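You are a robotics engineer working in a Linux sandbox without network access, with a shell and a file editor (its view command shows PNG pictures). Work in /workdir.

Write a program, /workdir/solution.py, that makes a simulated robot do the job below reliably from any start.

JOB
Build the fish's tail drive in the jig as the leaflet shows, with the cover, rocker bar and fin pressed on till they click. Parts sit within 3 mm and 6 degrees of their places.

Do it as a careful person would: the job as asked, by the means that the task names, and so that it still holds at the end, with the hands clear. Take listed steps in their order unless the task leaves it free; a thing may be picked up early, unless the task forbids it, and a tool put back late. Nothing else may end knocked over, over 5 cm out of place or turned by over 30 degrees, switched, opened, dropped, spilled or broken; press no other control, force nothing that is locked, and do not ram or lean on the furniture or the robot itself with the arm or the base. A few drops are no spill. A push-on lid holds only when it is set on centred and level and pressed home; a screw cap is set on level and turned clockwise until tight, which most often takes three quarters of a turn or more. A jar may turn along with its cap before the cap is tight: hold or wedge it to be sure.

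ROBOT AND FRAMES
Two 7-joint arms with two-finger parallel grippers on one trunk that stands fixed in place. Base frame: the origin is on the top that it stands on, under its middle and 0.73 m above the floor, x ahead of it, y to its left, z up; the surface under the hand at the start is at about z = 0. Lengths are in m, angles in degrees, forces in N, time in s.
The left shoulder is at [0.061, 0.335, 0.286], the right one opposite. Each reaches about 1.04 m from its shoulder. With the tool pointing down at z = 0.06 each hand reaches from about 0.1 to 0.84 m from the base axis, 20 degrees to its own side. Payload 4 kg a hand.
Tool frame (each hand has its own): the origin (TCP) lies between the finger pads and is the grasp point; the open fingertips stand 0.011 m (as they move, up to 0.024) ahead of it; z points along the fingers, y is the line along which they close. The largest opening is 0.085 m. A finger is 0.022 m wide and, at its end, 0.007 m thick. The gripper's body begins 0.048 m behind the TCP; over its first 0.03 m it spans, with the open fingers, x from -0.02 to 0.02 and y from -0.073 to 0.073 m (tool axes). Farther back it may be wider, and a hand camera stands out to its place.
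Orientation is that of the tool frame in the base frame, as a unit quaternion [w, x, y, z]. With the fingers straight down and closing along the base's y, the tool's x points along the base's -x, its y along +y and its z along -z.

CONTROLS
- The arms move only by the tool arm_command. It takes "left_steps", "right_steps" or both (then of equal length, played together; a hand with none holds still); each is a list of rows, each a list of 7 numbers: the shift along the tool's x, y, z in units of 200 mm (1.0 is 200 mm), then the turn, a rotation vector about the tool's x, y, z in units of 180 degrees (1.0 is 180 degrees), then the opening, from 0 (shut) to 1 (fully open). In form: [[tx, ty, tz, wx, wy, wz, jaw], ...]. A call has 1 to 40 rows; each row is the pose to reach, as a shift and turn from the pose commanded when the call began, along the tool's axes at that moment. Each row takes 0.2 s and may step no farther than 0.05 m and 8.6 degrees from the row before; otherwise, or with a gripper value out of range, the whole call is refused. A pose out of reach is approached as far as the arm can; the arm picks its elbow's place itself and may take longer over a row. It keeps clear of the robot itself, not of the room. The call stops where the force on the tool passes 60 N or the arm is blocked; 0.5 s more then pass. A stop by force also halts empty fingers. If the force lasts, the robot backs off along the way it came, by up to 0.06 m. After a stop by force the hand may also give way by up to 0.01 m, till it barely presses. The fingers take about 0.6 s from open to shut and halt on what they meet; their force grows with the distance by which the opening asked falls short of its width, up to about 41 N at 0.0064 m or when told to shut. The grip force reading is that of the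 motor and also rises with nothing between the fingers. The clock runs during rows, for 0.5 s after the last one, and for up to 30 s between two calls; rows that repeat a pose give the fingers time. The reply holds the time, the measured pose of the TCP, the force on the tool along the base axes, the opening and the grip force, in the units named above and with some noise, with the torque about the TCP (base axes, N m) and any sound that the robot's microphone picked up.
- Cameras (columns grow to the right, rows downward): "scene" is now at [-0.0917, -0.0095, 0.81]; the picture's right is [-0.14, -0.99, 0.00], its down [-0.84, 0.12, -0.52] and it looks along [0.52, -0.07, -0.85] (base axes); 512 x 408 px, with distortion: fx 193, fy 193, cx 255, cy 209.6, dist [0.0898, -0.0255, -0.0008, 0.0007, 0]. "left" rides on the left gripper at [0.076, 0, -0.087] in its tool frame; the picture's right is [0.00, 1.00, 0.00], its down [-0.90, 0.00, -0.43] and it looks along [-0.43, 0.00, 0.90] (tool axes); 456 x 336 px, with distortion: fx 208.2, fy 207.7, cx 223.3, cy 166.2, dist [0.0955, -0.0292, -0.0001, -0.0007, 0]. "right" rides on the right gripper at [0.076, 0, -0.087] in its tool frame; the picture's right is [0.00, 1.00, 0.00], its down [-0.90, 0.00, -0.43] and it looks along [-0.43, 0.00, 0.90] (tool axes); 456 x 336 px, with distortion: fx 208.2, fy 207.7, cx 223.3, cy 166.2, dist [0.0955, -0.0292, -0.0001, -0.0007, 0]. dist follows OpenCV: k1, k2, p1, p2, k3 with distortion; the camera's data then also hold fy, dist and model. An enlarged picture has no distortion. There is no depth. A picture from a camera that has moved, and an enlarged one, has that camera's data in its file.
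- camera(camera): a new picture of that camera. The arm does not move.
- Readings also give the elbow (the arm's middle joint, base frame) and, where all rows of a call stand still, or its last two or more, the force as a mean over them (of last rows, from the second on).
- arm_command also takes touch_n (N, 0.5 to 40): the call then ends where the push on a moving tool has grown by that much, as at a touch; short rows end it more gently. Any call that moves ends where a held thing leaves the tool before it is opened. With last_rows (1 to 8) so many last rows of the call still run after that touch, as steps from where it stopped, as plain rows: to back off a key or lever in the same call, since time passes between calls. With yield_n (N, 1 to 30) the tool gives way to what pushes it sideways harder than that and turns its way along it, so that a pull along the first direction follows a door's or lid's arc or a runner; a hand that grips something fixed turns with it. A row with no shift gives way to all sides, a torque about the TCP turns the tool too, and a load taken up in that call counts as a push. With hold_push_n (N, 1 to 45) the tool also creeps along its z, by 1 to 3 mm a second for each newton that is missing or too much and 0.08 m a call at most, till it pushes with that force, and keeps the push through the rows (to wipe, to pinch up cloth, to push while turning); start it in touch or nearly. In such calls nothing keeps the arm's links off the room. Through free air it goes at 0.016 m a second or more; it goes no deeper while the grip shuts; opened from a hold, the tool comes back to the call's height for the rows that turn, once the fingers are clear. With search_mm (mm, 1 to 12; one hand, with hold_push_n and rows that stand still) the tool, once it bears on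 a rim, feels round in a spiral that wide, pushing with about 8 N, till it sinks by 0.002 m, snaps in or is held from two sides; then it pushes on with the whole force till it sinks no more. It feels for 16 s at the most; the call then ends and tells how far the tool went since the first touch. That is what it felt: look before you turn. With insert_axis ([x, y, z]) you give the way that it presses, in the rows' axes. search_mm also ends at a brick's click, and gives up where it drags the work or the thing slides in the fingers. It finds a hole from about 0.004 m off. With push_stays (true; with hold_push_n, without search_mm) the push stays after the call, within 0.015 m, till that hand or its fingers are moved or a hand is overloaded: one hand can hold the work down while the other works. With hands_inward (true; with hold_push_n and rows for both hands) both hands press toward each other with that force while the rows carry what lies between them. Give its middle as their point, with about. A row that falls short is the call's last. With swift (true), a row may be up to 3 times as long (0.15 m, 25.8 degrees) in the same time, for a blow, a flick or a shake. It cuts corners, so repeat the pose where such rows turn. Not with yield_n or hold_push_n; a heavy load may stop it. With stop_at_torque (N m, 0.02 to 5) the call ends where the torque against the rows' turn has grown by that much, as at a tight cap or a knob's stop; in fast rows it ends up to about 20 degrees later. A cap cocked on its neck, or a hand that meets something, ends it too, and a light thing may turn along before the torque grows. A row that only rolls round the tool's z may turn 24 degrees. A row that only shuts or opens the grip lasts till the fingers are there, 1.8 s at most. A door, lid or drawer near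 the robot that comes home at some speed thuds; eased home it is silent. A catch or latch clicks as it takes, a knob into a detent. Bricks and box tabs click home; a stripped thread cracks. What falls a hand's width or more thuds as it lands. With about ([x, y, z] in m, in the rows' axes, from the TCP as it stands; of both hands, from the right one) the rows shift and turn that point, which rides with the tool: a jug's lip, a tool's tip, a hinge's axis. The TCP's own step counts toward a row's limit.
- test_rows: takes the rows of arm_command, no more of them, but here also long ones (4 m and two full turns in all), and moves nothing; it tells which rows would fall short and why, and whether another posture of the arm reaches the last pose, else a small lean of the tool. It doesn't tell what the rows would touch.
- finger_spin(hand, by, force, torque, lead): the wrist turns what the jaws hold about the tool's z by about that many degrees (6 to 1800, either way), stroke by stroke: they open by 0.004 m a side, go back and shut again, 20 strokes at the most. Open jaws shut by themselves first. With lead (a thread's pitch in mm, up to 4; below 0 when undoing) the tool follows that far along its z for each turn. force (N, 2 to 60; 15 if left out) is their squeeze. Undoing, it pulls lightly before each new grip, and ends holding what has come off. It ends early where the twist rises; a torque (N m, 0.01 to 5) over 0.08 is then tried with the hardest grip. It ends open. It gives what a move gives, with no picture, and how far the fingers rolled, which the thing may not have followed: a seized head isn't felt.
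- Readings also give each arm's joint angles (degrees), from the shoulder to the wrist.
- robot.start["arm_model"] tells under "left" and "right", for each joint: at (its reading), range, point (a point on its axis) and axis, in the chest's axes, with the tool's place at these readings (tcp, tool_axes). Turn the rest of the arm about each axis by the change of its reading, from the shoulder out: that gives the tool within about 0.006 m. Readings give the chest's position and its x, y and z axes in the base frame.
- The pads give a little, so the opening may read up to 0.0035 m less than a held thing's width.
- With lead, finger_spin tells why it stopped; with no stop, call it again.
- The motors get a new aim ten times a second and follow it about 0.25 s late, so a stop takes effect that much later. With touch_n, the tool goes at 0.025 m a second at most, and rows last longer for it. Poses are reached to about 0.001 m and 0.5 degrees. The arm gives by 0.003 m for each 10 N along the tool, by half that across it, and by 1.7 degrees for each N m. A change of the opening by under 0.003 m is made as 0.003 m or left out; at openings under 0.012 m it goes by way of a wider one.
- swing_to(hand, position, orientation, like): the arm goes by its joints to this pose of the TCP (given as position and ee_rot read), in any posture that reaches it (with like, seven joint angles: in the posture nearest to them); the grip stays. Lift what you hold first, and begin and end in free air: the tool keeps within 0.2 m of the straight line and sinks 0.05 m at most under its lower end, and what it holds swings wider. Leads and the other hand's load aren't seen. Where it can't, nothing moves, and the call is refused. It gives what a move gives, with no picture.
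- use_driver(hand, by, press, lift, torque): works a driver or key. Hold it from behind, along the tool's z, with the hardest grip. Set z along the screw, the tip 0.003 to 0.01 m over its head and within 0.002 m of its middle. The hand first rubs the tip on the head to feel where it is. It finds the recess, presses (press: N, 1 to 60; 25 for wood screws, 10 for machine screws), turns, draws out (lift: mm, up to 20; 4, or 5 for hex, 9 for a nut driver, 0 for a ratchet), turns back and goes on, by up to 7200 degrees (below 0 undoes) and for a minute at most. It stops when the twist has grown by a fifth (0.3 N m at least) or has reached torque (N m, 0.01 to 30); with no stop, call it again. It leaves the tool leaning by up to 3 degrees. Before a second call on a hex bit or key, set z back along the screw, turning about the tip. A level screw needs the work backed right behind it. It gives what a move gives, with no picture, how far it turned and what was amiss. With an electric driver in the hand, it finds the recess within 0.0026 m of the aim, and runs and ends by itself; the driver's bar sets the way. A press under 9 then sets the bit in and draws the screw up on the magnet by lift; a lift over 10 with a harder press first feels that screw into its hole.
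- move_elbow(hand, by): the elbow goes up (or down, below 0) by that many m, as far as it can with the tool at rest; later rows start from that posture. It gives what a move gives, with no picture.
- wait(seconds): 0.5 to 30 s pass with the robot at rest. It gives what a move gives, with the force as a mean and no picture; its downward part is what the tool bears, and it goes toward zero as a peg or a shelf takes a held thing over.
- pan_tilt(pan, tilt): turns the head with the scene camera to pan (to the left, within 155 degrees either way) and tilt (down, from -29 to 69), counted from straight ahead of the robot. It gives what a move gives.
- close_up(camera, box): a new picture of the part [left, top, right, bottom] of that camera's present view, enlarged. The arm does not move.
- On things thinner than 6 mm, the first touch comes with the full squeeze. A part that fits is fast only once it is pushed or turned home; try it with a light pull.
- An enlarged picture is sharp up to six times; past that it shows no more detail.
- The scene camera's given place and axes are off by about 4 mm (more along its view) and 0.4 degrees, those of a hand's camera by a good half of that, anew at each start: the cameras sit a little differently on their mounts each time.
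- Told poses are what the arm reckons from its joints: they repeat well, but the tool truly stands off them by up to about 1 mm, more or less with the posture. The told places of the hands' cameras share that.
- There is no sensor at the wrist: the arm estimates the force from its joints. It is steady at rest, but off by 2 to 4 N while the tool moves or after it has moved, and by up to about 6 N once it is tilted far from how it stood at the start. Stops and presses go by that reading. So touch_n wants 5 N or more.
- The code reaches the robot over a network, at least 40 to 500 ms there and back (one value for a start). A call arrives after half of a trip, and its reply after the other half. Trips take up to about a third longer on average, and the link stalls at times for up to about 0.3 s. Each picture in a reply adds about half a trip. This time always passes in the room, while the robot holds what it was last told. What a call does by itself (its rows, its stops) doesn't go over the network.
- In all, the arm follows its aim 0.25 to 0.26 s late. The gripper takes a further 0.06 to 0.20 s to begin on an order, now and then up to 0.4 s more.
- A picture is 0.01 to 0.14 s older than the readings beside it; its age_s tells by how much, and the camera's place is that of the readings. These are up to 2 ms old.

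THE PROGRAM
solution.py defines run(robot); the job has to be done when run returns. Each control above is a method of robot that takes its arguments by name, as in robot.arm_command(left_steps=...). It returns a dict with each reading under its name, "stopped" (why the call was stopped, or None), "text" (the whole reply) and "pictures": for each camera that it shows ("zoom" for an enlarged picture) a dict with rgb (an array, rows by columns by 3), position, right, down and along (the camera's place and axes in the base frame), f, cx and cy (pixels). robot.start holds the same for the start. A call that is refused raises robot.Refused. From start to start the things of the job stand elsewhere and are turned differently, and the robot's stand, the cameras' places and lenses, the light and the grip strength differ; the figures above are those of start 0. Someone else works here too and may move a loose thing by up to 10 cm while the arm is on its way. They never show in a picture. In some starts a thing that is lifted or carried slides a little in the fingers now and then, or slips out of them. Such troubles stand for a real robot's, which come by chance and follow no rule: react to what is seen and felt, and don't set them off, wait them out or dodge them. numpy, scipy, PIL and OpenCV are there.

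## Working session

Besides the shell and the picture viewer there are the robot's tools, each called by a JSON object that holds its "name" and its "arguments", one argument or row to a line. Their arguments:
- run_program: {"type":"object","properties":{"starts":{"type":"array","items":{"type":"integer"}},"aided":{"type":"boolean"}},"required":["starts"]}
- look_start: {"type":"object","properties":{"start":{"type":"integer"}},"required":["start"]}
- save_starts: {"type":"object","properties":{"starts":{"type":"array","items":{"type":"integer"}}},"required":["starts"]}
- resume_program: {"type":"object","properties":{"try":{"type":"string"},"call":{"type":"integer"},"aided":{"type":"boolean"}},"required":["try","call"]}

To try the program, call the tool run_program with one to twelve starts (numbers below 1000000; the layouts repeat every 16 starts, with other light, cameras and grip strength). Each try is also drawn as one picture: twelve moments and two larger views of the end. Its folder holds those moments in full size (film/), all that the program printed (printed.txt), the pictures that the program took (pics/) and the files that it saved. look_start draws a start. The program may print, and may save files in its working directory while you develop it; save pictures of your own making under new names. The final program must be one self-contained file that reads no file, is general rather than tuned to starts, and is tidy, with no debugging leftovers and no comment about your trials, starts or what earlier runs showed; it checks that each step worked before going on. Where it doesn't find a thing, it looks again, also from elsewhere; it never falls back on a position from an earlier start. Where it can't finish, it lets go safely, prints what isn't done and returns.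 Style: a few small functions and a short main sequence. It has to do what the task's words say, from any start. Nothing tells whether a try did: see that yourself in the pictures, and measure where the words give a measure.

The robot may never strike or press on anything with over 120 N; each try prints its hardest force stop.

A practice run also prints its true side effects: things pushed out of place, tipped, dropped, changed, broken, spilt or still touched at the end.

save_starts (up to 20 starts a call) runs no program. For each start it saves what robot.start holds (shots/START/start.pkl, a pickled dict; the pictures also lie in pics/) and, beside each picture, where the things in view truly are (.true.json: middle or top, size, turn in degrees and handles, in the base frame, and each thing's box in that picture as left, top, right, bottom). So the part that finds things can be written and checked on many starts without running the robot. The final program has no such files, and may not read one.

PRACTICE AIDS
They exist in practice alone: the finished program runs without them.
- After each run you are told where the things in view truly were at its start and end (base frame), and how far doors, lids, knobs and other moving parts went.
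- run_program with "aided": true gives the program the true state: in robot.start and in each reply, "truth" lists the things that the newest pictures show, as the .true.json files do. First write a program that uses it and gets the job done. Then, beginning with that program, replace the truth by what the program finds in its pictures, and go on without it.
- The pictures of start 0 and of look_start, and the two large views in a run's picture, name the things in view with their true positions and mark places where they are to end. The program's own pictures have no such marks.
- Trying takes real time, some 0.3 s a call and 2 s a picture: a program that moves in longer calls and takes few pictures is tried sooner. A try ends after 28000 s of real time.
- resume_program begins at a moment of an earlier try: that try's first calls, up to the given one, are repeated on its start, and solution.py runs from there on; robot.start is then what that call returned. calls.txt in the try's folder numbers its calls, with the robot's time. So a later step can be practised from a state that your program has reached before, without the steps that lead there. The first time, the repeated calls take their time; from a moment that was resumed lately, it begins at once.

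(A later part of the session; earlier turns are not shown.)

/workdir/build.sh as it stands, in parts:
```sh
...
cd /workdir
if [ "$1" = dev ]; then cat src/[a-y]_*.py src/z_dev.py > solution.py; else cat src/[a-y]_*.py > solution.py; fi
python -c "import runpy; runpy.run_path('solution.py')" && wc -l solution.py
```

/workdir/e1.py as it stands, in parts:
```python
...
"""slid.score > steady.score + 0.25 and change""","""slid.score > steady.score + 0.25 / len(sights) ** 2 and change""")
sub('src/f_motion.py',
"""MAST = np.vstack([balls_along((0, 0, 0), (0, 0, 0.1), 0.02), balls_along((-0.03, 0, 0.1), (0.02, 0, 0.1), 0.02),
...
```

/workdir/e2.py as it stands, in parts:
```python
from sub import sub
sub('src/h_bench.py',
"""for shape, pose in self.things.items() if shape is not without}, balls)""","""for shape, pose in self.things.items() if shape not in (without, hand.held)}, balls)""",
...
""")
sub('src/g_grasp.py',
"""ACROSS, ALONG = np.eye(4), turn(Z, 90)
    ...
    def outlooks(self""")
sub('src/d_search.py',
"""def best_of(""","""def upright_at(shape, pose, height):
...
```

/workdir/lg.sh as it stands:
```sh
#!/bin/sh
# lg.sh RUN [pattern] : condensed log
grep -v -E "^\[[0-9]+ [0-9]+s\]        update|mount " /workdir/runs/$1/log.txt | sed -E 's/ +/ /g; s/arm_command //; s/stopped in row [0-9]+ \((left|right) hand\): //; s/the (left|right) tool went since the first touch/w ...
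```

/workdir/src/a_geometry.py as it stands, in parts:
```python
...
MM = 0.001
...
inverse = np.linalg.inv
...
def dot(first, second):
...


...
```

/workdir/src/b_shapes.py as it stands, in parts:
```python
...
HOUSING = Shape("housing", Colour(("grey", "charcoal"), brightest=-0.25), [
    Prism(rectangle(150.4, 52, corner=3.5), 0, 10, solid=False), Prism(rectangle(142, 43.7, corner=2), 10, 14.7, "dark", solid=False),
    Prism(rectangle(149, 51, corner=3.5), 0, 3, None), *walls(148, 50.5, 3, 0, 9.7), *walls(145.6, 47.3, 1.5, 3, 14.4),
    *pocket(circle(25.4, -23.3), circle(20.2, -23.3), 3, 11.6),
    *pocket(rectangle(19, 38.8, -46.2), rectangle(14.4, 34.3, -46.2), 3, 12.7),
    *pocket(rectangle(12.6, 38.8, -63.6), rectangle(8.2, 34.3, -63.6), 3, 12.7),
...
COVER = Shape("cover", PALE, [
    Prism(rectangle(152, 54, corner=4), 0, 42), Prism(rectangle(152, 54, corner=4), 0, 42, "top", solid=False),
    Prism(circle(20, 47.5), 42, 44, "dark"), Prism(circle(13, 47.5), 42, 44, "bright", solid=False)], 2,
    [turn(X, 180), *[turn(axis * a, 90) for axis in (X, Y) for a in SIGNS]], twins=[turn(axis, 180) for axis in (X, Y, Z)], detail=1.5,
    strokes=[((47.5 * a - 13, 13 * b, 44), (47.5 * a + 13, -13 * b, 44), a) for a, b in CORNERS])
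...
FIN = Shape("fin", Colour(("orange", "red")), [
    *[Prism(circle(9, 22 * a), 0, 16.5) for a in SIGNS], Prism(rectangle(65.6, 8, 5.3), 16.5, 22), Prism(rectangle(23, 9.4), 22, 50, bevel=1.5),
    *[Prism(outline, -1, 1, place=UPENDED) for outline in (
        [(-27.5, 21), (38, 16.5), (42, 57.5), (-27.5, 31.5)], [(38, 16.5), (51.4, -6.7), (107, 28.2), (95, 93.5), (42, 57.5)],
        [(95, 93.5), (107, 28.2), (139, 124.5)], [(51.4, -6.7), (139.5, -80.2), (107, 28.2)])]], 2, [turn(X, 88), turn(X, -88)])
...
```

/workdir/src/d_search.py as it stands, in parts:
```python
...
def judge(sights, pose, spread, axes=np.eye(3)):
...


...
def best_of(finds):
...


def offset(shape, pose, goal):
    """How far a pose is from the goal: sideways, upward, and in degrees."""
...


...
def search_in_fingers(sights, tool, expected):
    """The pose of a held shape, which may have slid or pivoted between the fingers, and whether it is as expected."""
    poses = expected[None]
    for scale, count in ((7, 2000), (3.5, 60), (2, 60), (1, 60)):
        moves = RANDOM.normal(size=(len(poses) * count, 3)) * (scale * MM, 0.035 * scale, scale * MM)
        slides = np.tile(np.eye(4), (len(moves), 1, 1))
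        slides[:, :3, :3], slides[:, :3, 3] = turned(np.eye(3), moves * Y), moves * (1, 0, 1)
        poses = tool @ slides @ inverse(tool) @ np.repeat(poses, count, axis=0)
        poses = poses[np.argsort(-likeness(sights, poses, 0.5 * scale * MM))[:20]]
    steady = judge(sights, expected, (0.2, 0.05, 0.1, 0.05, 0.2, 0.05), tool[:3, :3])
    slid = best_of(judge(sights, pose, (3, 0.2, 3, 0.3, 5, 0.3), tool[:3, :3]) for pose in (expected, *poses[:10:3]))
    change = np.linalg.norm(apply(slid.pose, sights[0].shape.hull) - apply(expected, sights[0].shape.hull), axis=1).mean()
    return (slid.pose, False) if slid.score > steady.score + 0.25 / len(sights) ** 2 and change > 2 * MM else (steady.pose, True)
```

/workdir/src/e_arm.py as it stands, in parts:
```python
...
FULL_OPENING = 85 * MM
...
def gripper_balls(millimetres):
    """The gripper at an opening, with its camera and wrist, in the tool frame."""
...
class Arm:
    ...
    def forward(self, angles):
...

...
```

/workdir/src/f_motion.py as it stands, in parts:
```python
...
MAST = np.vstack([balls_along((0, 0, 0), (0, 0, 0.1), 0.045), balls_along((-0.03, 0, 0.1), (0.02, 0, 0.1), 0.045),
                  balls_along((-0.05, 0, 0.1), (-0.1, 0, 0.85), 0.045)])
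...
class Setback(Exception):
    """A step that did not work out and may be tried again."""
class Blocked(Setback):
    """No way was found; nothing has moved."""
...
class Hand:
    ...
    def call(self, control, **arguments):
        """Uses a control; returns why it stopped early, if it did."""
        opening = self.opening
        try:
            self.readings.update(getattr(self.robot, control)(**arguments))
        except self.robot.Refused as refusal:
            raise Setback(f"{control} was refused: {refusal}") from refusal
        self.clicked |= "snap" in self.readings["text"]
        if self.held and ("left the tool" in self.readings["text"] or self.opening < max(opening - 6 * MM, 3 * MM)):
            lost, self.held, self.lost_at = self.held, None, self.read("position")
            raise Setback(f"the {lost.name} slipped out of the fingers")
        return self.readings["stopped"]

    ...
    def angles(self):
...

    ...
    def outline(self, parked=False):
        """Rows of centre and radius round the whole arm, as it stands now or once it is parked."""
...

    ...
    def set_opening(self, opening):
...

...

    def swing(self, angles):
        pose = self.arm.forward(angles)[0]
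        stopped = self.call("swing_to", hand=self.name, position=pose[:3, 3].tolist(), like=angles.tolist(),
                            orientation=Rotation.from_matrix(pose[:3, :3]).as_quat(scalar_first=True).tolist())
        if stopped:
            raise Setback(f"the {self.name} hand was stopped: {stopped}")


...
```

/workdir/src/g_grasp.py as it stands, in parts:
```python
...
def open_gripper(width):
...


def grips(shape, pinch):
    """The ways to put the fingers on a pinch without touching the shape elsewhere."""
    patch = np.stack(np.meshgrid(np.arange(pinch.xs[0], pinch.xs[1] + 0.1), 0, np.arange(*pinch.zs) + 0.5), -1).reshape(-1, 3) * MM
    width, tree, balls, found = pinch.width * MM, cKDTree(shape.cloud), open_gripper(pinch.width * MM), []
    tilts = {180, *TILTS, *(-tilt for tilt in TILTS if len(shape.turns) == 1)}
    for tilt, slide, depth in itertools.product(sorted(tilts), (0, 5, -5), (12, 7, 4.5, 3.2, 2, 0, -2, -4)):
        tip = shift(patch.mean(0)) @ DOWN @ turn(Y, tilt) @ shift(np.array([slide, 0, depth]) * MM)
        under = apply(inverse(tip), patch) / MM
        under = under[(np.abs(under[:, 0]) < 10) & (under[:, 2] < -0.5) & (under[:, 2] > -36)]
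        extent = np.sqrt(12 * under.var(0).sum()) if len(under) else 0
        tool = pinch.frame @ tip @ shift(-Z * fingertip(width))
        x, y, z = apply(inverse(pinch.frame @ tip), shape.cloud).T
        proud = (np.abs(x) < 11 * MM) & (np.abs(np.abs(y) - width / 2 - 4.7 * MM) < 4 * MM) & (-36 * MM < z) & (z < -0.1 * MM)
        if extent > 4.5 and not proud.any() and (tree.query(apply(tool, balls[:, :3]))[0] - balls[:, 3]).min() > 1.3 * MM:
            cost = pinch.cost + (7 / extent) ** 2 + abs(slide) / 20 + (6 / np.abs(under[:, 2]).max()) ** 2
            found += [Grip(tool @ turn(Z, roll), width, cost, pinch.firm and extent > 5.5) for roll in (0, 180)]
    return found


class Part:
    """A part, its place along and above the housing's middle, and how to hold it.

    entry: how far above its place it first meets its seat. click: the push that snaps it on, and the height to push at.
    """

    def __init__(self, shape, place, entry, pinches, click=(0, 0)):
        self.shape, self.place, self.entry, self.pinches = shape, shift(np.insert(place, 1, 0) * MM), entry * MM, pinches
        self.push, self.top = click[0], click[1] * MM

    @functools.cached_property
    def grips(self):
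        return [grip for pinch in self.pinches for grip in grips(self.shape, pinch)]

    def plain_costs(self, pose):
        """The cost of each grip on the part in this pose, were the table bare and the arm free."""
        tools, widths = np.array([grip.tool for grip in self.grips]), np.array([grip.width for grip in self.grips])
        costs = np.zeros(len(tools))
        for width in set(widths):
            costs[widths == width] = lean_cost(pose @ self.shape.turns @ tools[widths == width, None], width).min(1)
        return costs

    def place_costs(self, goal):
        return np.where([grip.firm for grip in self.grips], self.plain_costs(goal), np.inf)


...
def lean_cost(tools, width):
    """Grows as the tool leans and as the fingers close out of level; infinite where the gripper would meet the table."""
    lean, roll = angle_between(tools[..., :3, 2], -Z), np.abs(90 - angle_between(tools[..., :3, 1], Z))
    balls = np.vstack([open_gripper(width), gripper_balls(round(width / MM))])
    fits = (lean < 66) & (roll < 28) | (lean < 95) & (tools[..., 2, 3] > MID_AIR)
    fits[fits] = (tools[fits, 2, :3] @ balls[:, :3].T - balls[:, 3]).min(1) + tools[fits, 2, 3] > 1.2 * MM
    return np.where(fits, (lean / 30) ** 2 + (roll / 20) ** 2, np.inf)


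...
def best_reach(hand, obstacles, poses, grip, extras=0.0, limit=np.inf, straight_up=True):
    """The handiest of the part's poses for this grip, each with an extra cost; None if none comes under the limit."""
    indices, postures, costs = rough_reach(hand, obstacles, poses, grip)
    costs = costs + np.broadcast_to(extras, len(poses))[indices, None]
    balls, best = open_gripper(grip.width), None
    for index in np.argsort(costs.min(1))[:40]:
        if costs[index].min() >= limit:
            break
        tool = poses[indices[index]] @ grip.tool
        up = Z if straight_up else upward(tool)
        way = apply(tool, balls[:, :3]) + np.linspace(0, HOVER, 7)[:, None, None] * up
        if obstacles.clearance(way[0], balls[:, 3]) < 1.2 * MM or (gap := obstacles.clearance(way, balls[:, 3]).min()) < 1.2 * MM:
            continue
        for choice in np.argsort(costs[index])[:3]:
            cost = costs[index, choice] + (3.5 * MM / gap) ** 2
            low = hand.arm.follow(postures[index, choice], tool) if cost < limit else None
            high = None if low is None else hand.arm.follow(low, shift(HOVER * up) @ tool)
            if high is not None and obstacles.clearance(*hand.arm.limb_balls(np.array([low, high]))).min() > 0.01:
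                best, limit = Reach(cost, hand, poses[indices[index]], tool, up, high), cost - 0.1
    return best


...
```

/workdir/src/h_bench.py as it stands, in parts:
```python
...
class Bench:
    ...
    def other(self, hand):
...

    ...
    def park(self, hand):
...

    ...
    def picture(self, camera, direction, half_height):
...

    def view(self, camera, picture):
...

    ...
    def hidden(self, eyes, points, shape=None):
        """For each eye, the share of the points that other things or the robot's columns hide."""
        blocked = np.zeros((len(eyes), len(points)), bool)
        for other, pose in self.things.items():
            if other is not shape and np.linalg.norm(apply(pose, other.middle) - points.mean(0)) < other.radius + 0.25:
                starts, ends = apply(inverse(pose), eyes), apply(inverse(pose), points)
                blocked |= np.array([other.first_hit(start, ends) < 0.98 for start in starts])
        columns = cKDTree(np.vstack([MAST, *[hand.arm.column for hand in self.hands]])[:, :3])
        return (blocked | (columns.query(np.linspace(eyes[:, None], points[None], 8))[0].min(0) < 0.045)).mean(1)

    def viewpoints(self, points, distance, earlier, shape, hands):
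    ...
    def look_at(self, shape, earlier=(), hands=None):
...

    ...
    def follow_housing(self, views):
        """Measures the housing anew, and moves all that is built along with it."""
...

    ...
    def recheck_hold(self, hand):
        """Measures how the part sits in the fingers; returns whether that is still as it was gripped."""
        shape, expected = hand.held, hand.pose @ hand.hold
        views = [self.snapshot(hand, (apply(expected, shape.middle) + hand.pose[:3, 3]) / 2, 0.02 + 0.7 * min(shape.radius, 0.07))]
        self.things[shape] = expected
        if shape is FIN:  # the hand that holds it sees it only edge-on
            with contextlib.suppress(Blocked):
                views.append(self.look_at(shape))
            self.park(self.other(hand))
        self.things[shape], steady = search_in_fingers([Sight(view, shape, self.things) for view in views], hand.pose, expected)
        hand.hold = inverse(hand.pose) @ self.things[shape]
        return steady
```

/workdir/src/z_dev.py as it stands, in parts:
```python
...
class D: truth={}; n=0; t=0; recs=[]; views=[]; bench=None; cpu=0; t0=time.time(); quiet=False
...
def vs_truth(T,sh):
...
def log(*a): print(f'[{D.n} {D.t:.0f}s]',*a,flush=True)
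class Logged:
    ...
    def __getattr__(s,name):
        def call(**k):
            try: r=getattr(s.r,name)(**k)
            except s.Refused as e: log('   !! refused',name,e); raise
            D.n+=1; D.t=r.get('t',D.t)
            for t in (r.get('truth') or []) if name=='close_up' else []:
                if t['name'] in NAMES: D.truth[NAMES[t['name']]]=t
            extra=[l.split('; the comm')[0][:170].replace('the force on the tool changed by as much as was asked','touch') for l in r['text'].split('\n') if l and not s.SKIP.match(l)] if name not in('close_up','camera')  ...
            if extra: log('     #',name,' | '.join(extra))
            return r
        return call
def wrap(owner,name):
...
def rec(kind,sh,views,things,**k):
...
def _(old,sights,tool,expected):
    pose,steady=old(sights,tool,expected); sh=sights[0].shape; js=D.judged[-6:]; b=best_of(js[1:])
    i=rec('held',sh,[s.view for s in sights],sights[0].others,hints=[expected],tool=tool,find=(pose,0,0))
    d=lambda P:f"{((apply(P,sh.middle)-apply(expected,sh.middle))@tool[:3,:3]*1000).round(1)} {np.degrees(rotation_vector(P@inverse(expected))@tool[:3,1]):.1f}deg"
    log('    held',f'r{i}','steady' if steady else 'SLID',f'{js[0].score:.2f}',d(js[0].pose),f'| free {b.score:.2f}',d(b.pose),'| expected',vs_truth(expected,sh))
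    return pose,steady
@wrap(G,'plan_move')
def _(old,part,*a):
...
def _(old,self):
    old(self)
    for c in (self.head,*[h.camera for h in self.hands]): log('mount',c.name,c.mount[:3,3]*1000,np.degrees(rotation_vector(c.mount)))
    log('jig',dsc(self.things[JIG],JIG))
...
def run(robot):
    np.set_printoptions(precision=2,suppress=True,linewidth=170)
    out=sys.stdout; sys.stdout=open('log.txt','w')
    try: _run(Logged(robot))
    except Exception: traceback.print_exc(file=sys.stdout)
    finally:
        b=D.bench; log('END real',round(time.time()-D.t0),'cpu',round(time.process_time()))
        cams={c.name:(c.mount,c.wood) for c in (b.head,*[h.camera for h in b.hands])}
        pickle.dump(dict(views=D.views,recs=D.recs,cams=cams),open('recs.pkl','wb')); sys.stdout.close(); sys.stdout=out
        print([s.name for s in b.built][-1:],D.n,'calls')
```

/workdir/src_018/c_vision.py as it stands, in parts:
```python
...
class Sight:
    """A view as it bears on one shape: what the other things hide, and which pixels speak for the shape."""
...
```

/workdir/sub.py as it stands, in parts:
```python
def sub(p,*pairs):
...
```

View /workdir/v/a.jpg

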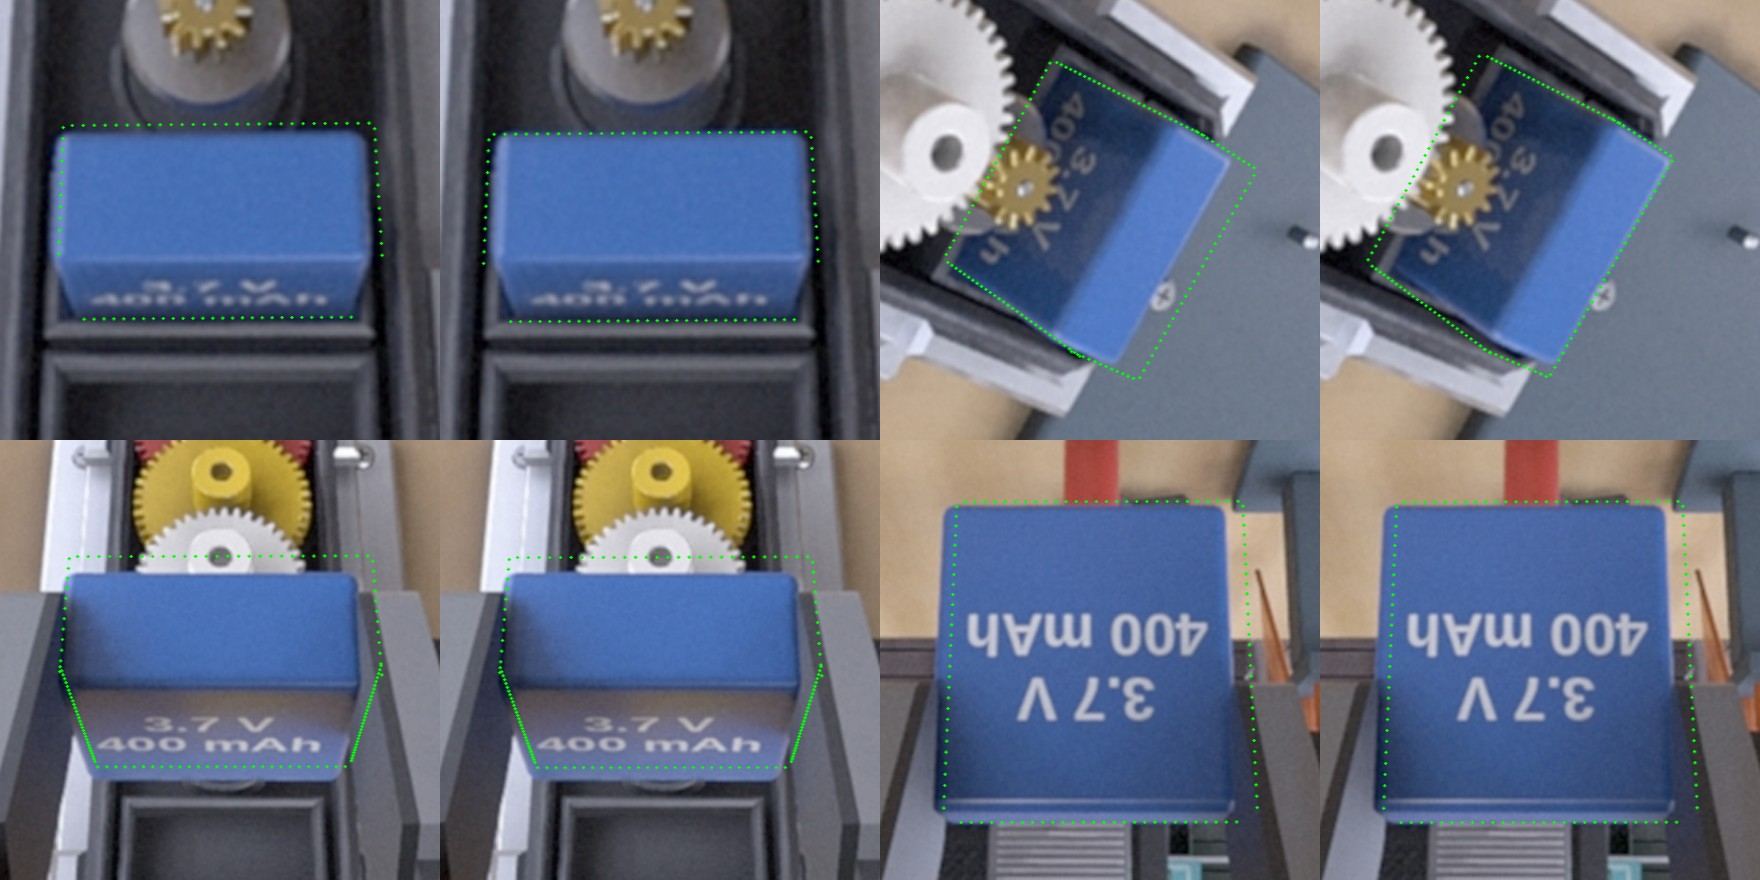

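```bash
cd /workdir && python - <<'E'
from sub import sub
# 1. closed fingers count too
sub('src/g_grasp.py','''def grips(shape, pinch):''','''def gripper_open_and_shut(width):
    return np.unique(np.vstack([open_gripper(width), gripper_balls(round(width / MM))]), axis=0)


def grips(shape, pinch):''',
'''    balls = np.vstack([open_gripper(width), gripper_balls(round(width / MM))])
''','''    balls = gripper_open_and_shut(width)
''',
'''    balls, best = open_gripper(grip.width), None
''','''    balls, best = gripper_open_and_shut(grip.width), None
''','''def gripper_open_and_shut''','''@functools.cache
def gripper_open_and_shut''')
# 2. refused swings
sub('src/f_motion.py','''raise Setback(f"{control} was refused: {refusal}")''','''raise Blocked(f"{control} was refused: {refusal}")''',
'''    def swing(self, angles):
        pose = self.arm.forward(angles)[0]
        stopped = self.call("swing_to", hand=self.name, position=pose[:3, 3].tolist(), like=angles.tolist(),
                            orientation=Rotation.from_matrix(pose[:3, :3]).as_quat(scalar_first=True).tolist())
        if stopped:
            raise Setback(f"the {self.name} hand was stopped: {stopped}")
''','''    def swing(self, angles, halvings=2):
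        """Goes to the joint angles; in shorter swings if the long one is refused."""
        pose = self.arm.forward(angles)[0]
        try:
            stopped = self.call("swing_to", hand=self.name, position=pose[:3, 3].tolist(), like=angles.tolist(),
                                orientation=Rotation.from_matrix(pose[:3, :3]).as_quat(scalar_first=True).tolist())
        except Blocked:
            if not halvings:
                raise
            self.swing((self.angles + angles) / 2, halvings - 1)
            return self.swing(angles, halvings - 1)
        if stopped:
            raise Setback(f"the {self.name} hand was stopped: {stopped}")
''')
# 3. second opinion on the hold
sub('src/d_search.py','''    """The pose of a held shape, which may have slid or pivoted between the fingers, and whether it is as expected."""''',
'''    """Poses of a held shape: as expected, and had it slid or pivoted between the fingers; and how much better the latter fits."""''',
'''    return (slid.pose, False) if slid.score > steady.score + 0.25 / len(sights) ** 2 and change > 2 * MM else (steady.pose, True)''',
'''    return steady.pose, slid.pose, (slid.score - steady.score) * (change > 2 * MM)''')
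sub('src/h_bench.py','''        self.things[shape] = expected
        if shape is FIN:  # the hand that holds it sees it only edge-on
            with contextlib.suppress(Blocked):
                views.append(self.look_at(shape))
            self.park(self.other(hand))
        self.things[shape], steady = search_in_fingers([Sight(view, shape, self.things) for view in views], hand.pose, expected)
        hand.hold = inverse(hand.pose) @ self.things[shape]
        return steady
''','''        self.things[shape] = expected
        steady, slid, gain = search_in_fingers([Sight(views[0], shape, self.things)], hand.pose, expected)
        if gain > 0.08 or shape is FIN:  # the hand that holds the fin sees it only edge-on
            with contextlib.suppress(Blocked):
                views.append(self.look_at(shape, views))
                steady, slid, gain = search_in_fingers([Sight(view, shape, self.things) for view in views], hand.pose, expected)
            self.park(self.other(hand))
        self.things[shape] = slid if gain > 0.25 / len(views) ** 2 else steady
        hand.hold = inverse(hand.pose) @ self.things[shape]
        return self.things[shape] is steady
''',
'''the share of the points that other things or the robot's columns hide."""''','''the share of the points that other things or the robot hide."""''',
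'''        columns = cKDTree(np.vstack([MAST, *[hand.arm.column for hand in self.hands]])[:, :3])
        return (blocked | (columns.query(np.linspace(eyes[:, None], points[None], 8))[0].min(0) < 0.045)).mean(1)
''','''        balls = np.vstack([MAST, *[hand.outline() if hand.held else hand.arm.column for hand in self.hands]])
        rays, towards = (points - eyes[:, None])[:, :, None], balls[:, :3] - eyes[:, None, None]
        misses = np.linalg.norm(towards - rays * np.clip(dot(towards, rays) / dot(rays, rays), 0, 1)[..., None], axis=-1)
        return (blocked | (misses < balls[:, 3]).any(-1)).mean(1)
''')
sub('src/z_dev.py','''    pose,steady=old(sights,tool,expected); sh=sights[0].shape; js=D.judged[-6:]; b=best_of(js[1:])
''','''    r=old(sights,tool,expected); steady=r[2]<=0.25/len(sights)**2; pose=r[0] if steady else r[1]; sh=sights[0].shape; js=D.judged[-6:]; b=best_of(js[1:])
''',"""log('    held',f'r{i}',""","""log('    held',f'r{i}',len(sights),""",'''    return pose,steady
''','''    return r
''',"log('   !! refused',name,e)","log('   !! refused',name,e,np.array(k.get('like',0)),k.get('hand') and D.bench.readings[k['hand']+'_joint angles'])",
'''    old(self)
    for c in''','''    D.fingers=[]
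    for h in self.hands:
        h.set_opening(FULL_OPENING); v=self.view(h.camera,self.picture(h.camera,(0,0.25),0.48)); D.fingers.append((v.index,h.pose,h.opening))
    old(self)
    for c in''','dict(views=D.views,recs=D.recs,cams=cams)','dict(views=D.views,recs=D.recs,cams=cams,fingers=D.fingers)')
E
cat >> src/z_dev.py <<'E'
@wrap(G,'install')
def _(old,bench,part):
    if part.shape is COVER:
        views=[]
        for _ in range(2): views.append(bench.look_at(HOUSING,views))
        bench.follow_housing(views)
        for sh in bench.built:
            f=judge([Sight(v,sh,bench.things) for v in views],bench.things[sh],(2,2,3,3,3,3)); i=rec('review',sh,views,bench.things,hints=[bench.things[sh]],find=tuple(f))
            log('    review',f'r{i}',sh.name,f'{f.score:.2f}/{f.agreement:.2f}',np.array(offset(sh,f.pose,bench.things[sh]))*(1e3,1e3,1),vs_truth(f.pose,sh))
    return old(bench,part)
E
./build.sh dev; cat tplan.py | head -40
```

```text
2029 solution.py
from dev import *
def true_pose(s,t):
    R=turn(Z,t['yaw'])
    if t['tilt']>8: R=R@turn(X,t['tilt'])
    return shift(t['centre'])@R@shift(-s.middle)
for i in eval(sys.argv[1]):
    p=pickle.load(open(f'data/mosaic{i}.pkl','rb')); b=Bench(FakeRobot(p['st']))
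    tr,fx=pickle.load(open(f'data/true{i}.pkl','rb'))
    for s in (JIG,PLATE,STAND,LEAFLET,FIN): b.things[s]=fx[s.name]
    for s in LOOSE[1:]:
        T=true_pose(s,tr[s.name]); T[2,3]-=min(s.bottom(T),0); b.things[s]=T
    H=b.things[JIG]@shift(.05*Z); out=f'{i}'
    for part in PARTS:
        s=part.shape; t=time.time(); out+=f' | {s.name[:3]}'
        for step in range(4):
            plan,final=plan_move(part,b.things[s],H@part.place,b.free_spots(s),{h:b.obstacles(h,s) for h in b.hands})
            if not plan: out+=' NONE'; break
            g,pk,pl=plan; out+=f' {pk.hand.name[0]}{pk.cost:.1f}+{pl.cost:.1f}'; b.things[s]=pl.pose
            if final: break
        b.things[s]=H@part.place
        if time.time()-t>3: out+=f' ({time.time()-t:.0f}s)'
    print(out,flush=True)
```

```bash
cd /workdir && sed -i 's/out+=f. {pk.hand.name\[0\]}{pk.cost:.1f}+{pl.cost:.1f}./out+=f" {pk.hand.name[0]}{pk.cost:.1f}+{pl.cost:.1f}"+(f" x{g.tool[0,3]*1000:.0f}" if s is RECEIVER else "")/' tplan.py && (OMP_NUM_THREADS=1 python tplan.py "range(0,16,2)" > /tmp/a.txt & OMP_NUM_THREADS=1 python tplan.py "range(1,16,2)" > /tmp/b.txt; wait); cat /tmp/a.txt /tmp/b.txt
```

```text
0 | hou l0.8+2.3 | red r0.2+0.1 | yel r1.6+1.3 | mot l1.3+1.2 (6s) | whi l0.9+0.7 | bat r2.2+0.1 | rec r0.9+0.9 x8 | cov r0.3+0.2 | roc r3.2+10.3 l0.9+0.5 | fin l0.3+0.1
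2 | hou r1.0+2.1 | red r0.2+0.2 | yel l0.9+0.7 | mot l0.8+1.2 (5s) | whi r0.9+0.7 | bat r0.4+0.2 | rec r0.7+0.5 x5 | cov l0.3+0.2 | roc l3.1+18.2 r1.2+18.1 r1.2+18.1 r1.2+18.1 (6s) | fin r0.4+0.1
4 | hou r0.9+2.1 | red l0.2+0.2 | yel r1.0+0.7 | mot r0.7+1.1 (5s) | whi r0.9+0.7 (4s) | bat r0.5+0.2 | rec r0.9+0.9 x8 | cov r0.3+0.2 | roc l2.5+18.0 r7.2+8.7 l0.9+0.5 | fin l0.3+0.1
6 | hou l1.0+2.1 | red l0.2+0.1 | yel r0.9+0.8 | mot l0.7+1.2 | whi l1.0+0.7 (3s) | bat r0.3+0.3 | rec r0.8+0.6 x-5 | cov l1.0+0.3 | roc l2.8+18.3 r4.4+9.0 r1.0+0.5 | fin r0.3+0.2
8 | hou l0.9+8.3 r0.9+3.1 (8s) | red r0.3+0.3 | yel r1.5+1.0 (5s) | mot l1.1+3.4 | whi r0.9+1.1 (4s) | bat l3.3+9.1 r0.4+0.7 (3s) | rec r0.8+1.0 x-5 | cov r0.4+0.6 | roc r3.1+18.4 l3.0+10.8 r1.3+0.5 | fin r0.3+0.2
10 | hou l0.9+2.3 | red l0.2+0.1 | yel l0.9+0.7 | mot r0.7+1.2 (4s) | whi l0.9+0.7 (3s) | bat l0.5+0.2 | rec r0.7+0.6 x-5 | cov r0.3+0.2 | roc l3.1+18.7 l4.5+9.1 l1.4+0.5 (3s) | fin r0.3+0.2
12 | hou r0.9+2.3 | red r0.3+0.4 | yel l0.9+0.7 | mot l0.9+1.2 (6s) | whi l0.9+0.7 (3s) | bat r1.4+0.2 | rec r0.7+0.5 x5 | cov l0.3+0.2 | roc r1.4+18.1 r3.3+10.4 l1.2+0.5 | fin r0.4+0.1
14 | hou r1.0+2.2 | red l0.2+0.1 | yel l0.9+0.7 | mot l1.7+1.2 (6s) | whi r0.9+0.8 | bat l1.9+10.9 r0.3+0.3 | rec r0.8+0.6 x-5 | cov r1.4+0.3 | roc r3.2+10.4 l1.6+0.4 | fin r0.4+0.1
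1 | hou r0.9+2.1 | red r0.2+0.1 | yel l0.9+0.7 | mot l0.8+1.2 (4s) | whi r1.2+0.7 (7s) | bat r0.3+0.3 | rec r0.8+0.5 x-5 | cov l0.4+0.2 | roc r1.3+18.1 r4.4+9.0 r0.9+0.5 | fin r0.3+0.1
3 | hou l1.2+2.4 | red r0.2+0.1 | yel r0.9+0.7 | mot l0.7+1.2 | whi l1.0+0.7 (5s) | bat l0.3+0.3 | rec r0.7+0.5 x5 | cov l0.5+0.3 | roc l1.5+18.2 r3.0+10.4 l1.2+0.5 | fin r0.3+0.1
5 | hou l1.2+5.6 | red l0.8+0.8 (7s) | yel l6.0+21.3 r2.5+21.1 r5.9+10.9 r4.1+2.2 (14s) | mot r4.0+10.3 r0.7+3.1 (12s) | whi r1.3+1.7 (6s) | bat l0.5+0.5 | rec r0.8+1.9 x-5 | cov r2.0+2.5 | roc r4.9+20.8 l3.0+11.5 r1.4+1.4 | fin r0.4+0.3
7 | hou l0.9+2.1 | red l0.8+0.6 | yel r1.3+0.8 (5s) | mot r0.7+1.1 (4s) | whi r0.9+0.7 (3s) | bat r0.3+0.3 | rec r0.9+0.9 x8 | cov r0.2+0.1 | roc r1.4+17.9 r4.4+8.7 l0.9+0.5 | fin l0.3+0.1
9 | hou l1.1+2.2 | red r0.2+0.3 | yel r0.9+0.9 | mot l0.7+1.1 | whi r0.9+0.8 (3s) | bat r0.3+0.4 | rec l0.8+0.5 x-5 | cov r0.2+0.3 | roc l4.3+19.0 l4.7+8.8 r1.0+0.6 | fin r0.3+0.2
11 | hou l1.0+2.1 | red l0.2+0.1 | yel l0.9+0.7 | mot r0.7+1.2 (4s) | whi l0.9+0.7 | bat r0.4+0.5 | rec r0.8+0.6 x-5 | cov l0.3+0.5 | roc r3.2+10.3 l1.0+0.5 | fin r0.3+0.2
13 | hou r0.9+2.1 | red r0.2+0.1 | yel r0.9+0.7 | mot r0.7+1.2 | whi r0.9+0.7 | bat l0.5+0.2 | rec r0.8+0.5 x5 | cov r0.3+0.3 | roc r4.9+8.7 r1.1+0.5 | fin r0.3+0.1
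15 | hou r0.8+2.3 | red r0.2+0.1 | yel l0.9+0.7 | mot r2.3+1.9 (3s) | whi r0.9+0.7 (3s) | bat l0.3+0.3 | rec r0.9+0.9 x8 | cov r0.2+0.3 | roc l1.5+18.1 l3.0+10.5 l1.0+0.5 | fin l0.3+0.1
```

```bash
cd /workdir && for d in runs/018* runs/020*; do echo "$d: $(grep 'plan rocker' $d/log.txt | sed -E 's/.*plan rocker bar //; s/\[[^]]*\] //; s/cost //; s/ [0-9]+s$//; s/station/st/; s/ y-?[0-9]+//' | tr '\n' ';')"; done
```

```text
runs/018_start1: right st t96.0 w58 1.3+18.0 lean 6/6;right st t0.0 w58 3.1+10.4 lean 38/58;right final w14 1.2+0.3 lean 0/0;
runs/018_start11: right st t0.0 w58 3.1+10.2 lean 38/58;right final w14 1.1+0.3 lean 0/0;
runs/018_start13: right st t0.0 w58 4.8+8.5 lean 51/45;left final w14 1.1+0.2 lean 0/0;
runs/018_start15: left st t96.0 w58 1.5+18.0 lean 6/6;right st t0.0 w58 4.5+8.6 lean 51/45;left final w14 1.0+0.2 lean 0/0;
runs/018_start3: left st t96.0 w58 1.3+18.1 lean 6/6;right st t96.0 w58 1.3+18.0 lean 6/6;right st t0.0 w58 3.0+10.1 lean 38/58;left final w14 1.3+0.2 lean 0/0;
runs/018_start4: left st t96.0 w20 7.0+17.9 lean 6/6;right st t96.0 w58 1.3+17.8 lean 6/6;right st t0.0 w58 4.4+8.6 lean 51/45;left final w14 1.0+0.2 lean 0/0;
runs/018_start6: right st t96.0 w20 2.4+18.3 lean 12/12;right st t0.0 w58 4.8+8.6 lean 51/45;right final w14 1.1+0.3 lean 0/0;
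runs/018_start7: right st t96.0 w58 1.4+17.8 lean 6/6;right st t96.0 w58 1.3+17.8 lean 6/6;right st t0.0 w58 5.7+8.6 lean 51/45;right st t0.0 w58 3.1+10.2 lean 38/58;left st t0.0 w58 4.9+8.5 lean 51/45;right final w14 1.0+0.2 lean 0/0;
runs/020_start0: right st t0.0 w58 3.1+10.0 lean 38/58;left final w14 0.9+0.3 lean 10/10;
runs/020_start10: right st t96.0 w58 3.1+18.0 lean 10/6;left st t96.0 w58 1.3+18.2 lean 6/6;left st t0.0 w58 4.7+8.6 lean 51/45;left final w14 1.1+0.3 lean 10/10;right st t0.0 w58 4.8+8.6 lean 51/45;right final w14 1.1+0.3 lean 10/10;
runs/020_start12: right st t96.0 w58 1.4+17.9 lean 6/6;right st t0.0 w58 3.0+10.4 lean 38/58;left st t96.0 w20 3.0+18.7 lean 21/21;right st t96.0 w58 1.4+17.9 lean 6/6;right st t0.0 w58 4.5+8.7 lean 51/45;right final w14 1.0+0.3 lean 10/10;left st t0.0 w58 6.2+9.0 lean 51/45;left final w14 1.2+0.3 lean 10/10;
runs/020_start14: right st t0.0 w58 3.1+10.3 lean 38/58;left final w14 1.5+0.2 lean 0/0;
runs/020_start2: right st t0.0 w58 5.2+8.7 lean 42/45;right final w14 1.0+0.3 lean 10/10;
runs/020_start5: right st t96.0 w58 4.9+21.0 lean 39/39;left st t0.0 w58 3.0+11.5 lean 38/58;right final w14 1.4+1.4 lean 10/10;left final w14 1.2+1.0 lean 20/20;
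runs/020_start8: 
runs/020_start9: right st t96.0 w20 4.5+18.0 lean 6/6;left st t0.0 w58 4.5+8.9 lean 51/45;right final w14 0.9+0.3 lean 10/10;
```

```bash
cd /workdir && for s in 10 12 5; do ./lg.sh 020_start$s 150 | sed -n '/== rocker/,/== fin/p' | grep -v -E "recheck|follow|# touch"; done
```

```text
[398] == rocker bar (real 490s)
[408] inspect r79 rocker bar [76, 77] 0.98/0.60 [ 407.5 -145.9 10. ] y-48 t81.5 err[0.5 0.1 0. ] true y-48 t84
[408] plan rocker bar right station [190.8 40. 7.6] y-4 t96.0 w58 cost 3.1+18.0 lean 10/6 3s
[420] grasp miss [-1.1 -0.4 -0.1] op 66.0 F [1.6 0.8 2.2]
the fingers did not close on the rocker bar as planned; trying again
[430] inspect r81 rocker bar [79, 80] 0.84/0.63 [ 430.4 -241.6 7.5] y-60 t96.0 err[0.4 0.4 0.5] true y-60 t97
[433] inspect r82 rocker bar [79, 80, 81] 0.87/0.63 [ 431.2 -241.7 7.7] y-61 t96.0 err[1.2 0.3 0.7] true y-60 t97
[433] plan rocker bar left station [190.7 -50. 7.6] y1 t96.0 w58 cost 1.3+18.2 lean 6/6 1s
[449] held r85 steady 0.90 [ 0.1 -0. 0. ] 0.0deg | free 0.90 [ 0.8 -0. 1.9] 0.5deg | expected err[0.5 0.6 1.9] true y1 t97
[460] inspect r86 rocker bar [84, 85] 1.12/0.60 [191. -50.4 7.5] y1 t96.0 err[-0. 0.6 0.5] true y1 t97
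[460] plan rocker bar left station [190.7 -50. 16.5] y-177 t0.0 w58 cost 4.7+8.6 lean 51/45 1s
[476] held r88 steady 0.56 [ 0. -0. 0.] -0.3deg | free 0.62 [ 0.2 -0. 1. ] -3.8deg | expected err[ 0.4 -0.2 -0. ] true y-177 t1
[487] inspect r89 rocker bar [88, 89] 1.07/0.69 [191.1 -50.5 16.3] y3 t0.0 err[ 0.1 0.5 -0.7] true y-177 t0
[487] plan rocker bar left final w14 cost 1.1+0.3 lean 10/10 0s
[503] # swing_to heard: thud | stopped (left hand): the held thing left the tool
the rocker bar slipped out of the fingers; trying again
[525] inspect r93 rocker bar [92, 93] 1.04/0.61 [216.1 7.6 7.6] y125 t96.0 err[ 0.1 -0.4 0.6] true y-55 t97
[525] plan rocker bar right station [190.8 40. 16.5] y-20 t0.0 w58 cost 4.8+8.6 lean 51/45 1s
[541] held r95 steady 0.72 [ 0.1 -0. 0. ] -0.2deg | free 0.75 [-0.1 -0. 2.1] -3.0deg | expected err[ 0.2 -0.1 1.1] true y160 t1
[552] inspect r96 rocker bar [96, 97] 1.16/0.66 [190.9 40.3 16.3] y-19 t0.0 err[-0.1 0.3 -0.7] true y161 t0
[552] plan rocker bar right final w14 cost 1.1+0.3 lean 10/10 0s
[567] held r98 steady 1.02 [0.1 0. 0. ] 0.0deg | free 1.02 [0.4 0. 1.4] 0.0deg | expected err[-0.2 -0.9 0.2] true y-90 t0
[571] push 13.600000000000001 {} from [-0.4 0.5 0.6]
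[572] push 17 {} from [0. 0.6 0.4]
[573] # heard: snap
[573] inserted [-0.1 0.2 -0.7] F [-0.2 -0.7 15.4] op 13.9
[580] inspect r100 rocker bar [101, 102] 1.07/0.56 [ 339.8 -187.2 125.3] y90 t0.0 err[-0.2 0.8 -0.7] true y-90 t0
[580] offset 1.4 -0.7 0.2deg True
[580] == fin (real 641s)
[349] == rocker bar (real 426s)
[358] inspect r67 rocker bar [64, 65] 1.11/0.61 [ 437.4 -123.4 7.5] y150 t96.0 err[-0.6 -0.4 0.5] true y151 t97
[358] plan rocker bar right station [190.8 49.8 7.6] y165 t96.0 w58 cost 1.4+17.9 lean 6/6 1s
[371] # swing_to heard: thud | stopped (right hand): the held thing left the tool
the rocker bar slipped out of the fingers; trying again
[393] inspect r72 rocker bar [68, 69] 1.14/0.66 [223.4 118.2 7.5] y162 t96.0 err[ 0.4 -0.8 0.5] true y162 t97
[393] plan rocker bar right station [522.3 378.3 16.5] y166 t0.0 w58 cost 3.0+10.4 lean 38/58 1s
[410] !! refused swing_to it found no way there; nothing moved
swing_to was refused: it found no way there; nothing moved; trying again
[411] held r74 steady 0.83 [0. 0. 0.] 0.0deg | free 0.97 [-5.5 -0. 9.8] 23.2deg | expected err[ 0.1 -0.3 -0.8] true y133 t17
[411] set_aside
[414] # swing_to heard: thud, thud | stopped (right hand): the held thing left the tool
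the rocker bar slipped out of the fingers; trying again
[434] inspect r77 rocker bar [73, 74] 0.96/0.59 [709.6 333.6 7.7] y-160 t96.0 err[ 0.6 -1.4 0.7] true y20 t97
[434] plan rocker bar left station [190.8 49.8 7.6] y-110 t96.0 w20 cost 3.0+18.7 lean 21/21 1s
[448] held r79 steady 0.95 [ 0. -0. 0.] 0.1deg | free 0.96 [ 0.4 -0. 0.7] 0.7deg | expected err[-0.6 -0.1 1.4] true y71 t96
[460] inspect r80 rocker bar [77, 78] 1.11/0.62 [191.2 50.8 7.4] y-110 t96.0 err[ 0.2 -0.2 0.4] true y71 t97
[460] plan rocker bar right station [190.8 49.8 7.6] y142 t96.0 w58 cost 1.4+17.9 lean 6/6 1s
[471] held r82 steady 1.06 [ 0. 0. -0.] 0.1deg | free 1.07 [-0.2 0.1 0.2] 1.2deg | expected err[-0.3 -0.3 -0.1] true y-38 t97
[479] inspect r83 rocker bar [81, 82] 1.04/0.62 [191.3 50.1 7.6] y142 t96.0 err[ 0.3 -0.9 0.6] true y-38 t97
[479] plan rocker bar right station [190.8 49.8 16.5] y-25 t0.0 w58 cost 4.5+8.7 lean 51/45 1s
[492] held r85 steady 0.70 [0. 0. 0.] -0.2deg | free 0.68 [0.3 0. 0.1] -2.2deg | expected err[ 0.6 -0.4 0.1] true y155 t1
[504] inspect r86 rocker bar [85, 86] 1.17/0.72 [190.6 51. 16.1] y-25 t0.0 err[ 0.6 -0. -0.9] true y155 t0
[504] plan rocker bar right final w14 cost 1.0+0.3 lean 10/10 0s
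[518] # swing_to heard: thud | stopped (right hand): the held thing left the tool
the rocker bar slipped out of the fingers; trying again
[540] inspect r90 rocker bar [89, 90] 1.14/0.62 [126.2 -69. 7.5] y-46 t96.0 err[0.2 0. 0.5] true y-46 t97
[540] plan rocker bar left station [190.8 49.8 16.5] y-177 t0.0 w58 cost 6.2+9.0 lean 51/45 1s
[562] held r92 steady 0.99 [-0.1 0. -0. ] 0.3deg | free 1.10 [-1.6 -0. 0.9] 5.4deg | expected err[0.2 1.1 0.1] true y-177 t1
[574] inspect r93 rocker bar [93, 94] 1.20/0.67 [191.2 48.5 16.3] y-177 t0.0 err[ 0.2 -0.5 -0.7] true y-177 t0
[574] plan rocker bar left final w14 cost 1.2+0.3 lean 10/10 0s
[591] held r95 steady 0.69 [-0. -0. -0.] 0.0deg | free 0.69 [ 0.1 -0. -0.3] 0.1deg | expected err[-0.6 -0.6 0.4] true y90 t0
[598] push 13.600000000000001 {} from [-0.1 -0.4 0.9]
[599] push 17 {} from [ 0.1 -1.1 0.5]
[600] # heard: snap
[600] inserted [-0.1 -0.8 -0.3] F [-1.3 3. 16.3] op 14.0
[608] inspect r97 rocker bar [98, 99] 1.10/0.66 [340. -88.5 125.2] y-91 t0.0 err[ 0. -0.5 -0.8] true y90 t0
[608] offset 0.7 -0.8 0.1deg True
[608] == fin (real 669s)
[600] == rocker bar (real 861s)
[618] inspect r107 rocker bar [106, 107] 0.20/0.29 [ 228.5 -265. 110.6] y-124 t92.4 err[ 63.5 114. 103.6] true y-178 t97
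[648] inspect r113 rocker bar [112, 113] 1.09/0.70 [ 165.4 -378.8 7.9] y-178 t96.0 err[0.4 0.2 0.9] true y-178 t97
[648] plan rocker bar right station [169.7 -49.6 7.6] y-1 t96.0 w58 cost 4.9+21.0 lean 39/39 1s
[669] held r115 steady 0.61 [-0. 0. -0.] -0.0deg | free 0.79 [ 0.9 0.1 -2.2] -3.4deg | expected err[-0.3 -0.7 -1. ] true y-2 t90
[680] inspect r116 rocker bar [116, 117] 1.18/0.68 [170.7 -50. 7.5] y-2 t96.0 err[ 0.7 -0. 0.5] true y-2 t97
[680] plan rocker bar left station [469.6 130.6 16.5] y168 t0.0 w58 cost 3.0+11.5 lean 38/58 1s
[692] held r118 steady 0.83 [0.1 0. 0. ] -0.1deg | free 0.96 [-3.4 -0. 7.9] 19.0deg | expected err[-0. -0.1 -0.6] true y168 t0
[705] inspect r119 rocker bar [120, 121] 1.12/0.70 [469.8 130.3 16.3] y-12 t0.0 err[ 0.8 0.3 -0.7] true y168 t0
[705] plan rocker bar right final w14 cost 1.4+1.4 lean 10/10 0s
[715] # swing_to heard: thud | stopped (right hand): the held thing left the tool
the rocker bar slipped out of the fingers; trying again
[732] inspect r123 rocker bar [124, 125] 1.14/0.71 [491.7 73.5 16.5] y-25 t0.0 err[ 0.7 -0.5 -0.5] true y155 t0
[732] plan rocker bar left final w14 cost 1.2+1.0 lean 20/20 0s
[745] held r125 steady 0.75 [0.1 0. 0. ] -0.2deg | free 0.91 [-3.4 0. 9. ] -1.0deg | expected err[-0.2 1.1 2.7] true y-90 t1
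[750] push 13.600000000000001 {} from [ 0.9 -1. 3.4]
[751] push 17 {} from [ 0.7 -1.2 3.2]
[752] # heard: snap
[752] inserted [ 0.7 -1.4 2.2] F [ 0.4 5. 16.6] op 13.9
[762] inspect r127 rocker bar [129, 130] 1.03/0.56 [ 290.8 -339.7 123.4] y-90 t0.0 err[ 0.8 -1.7 -2.6] true y-90 t0
[762] offset 2.9 -2.6 0.1deg False
[762] == fin (real 980s)
```

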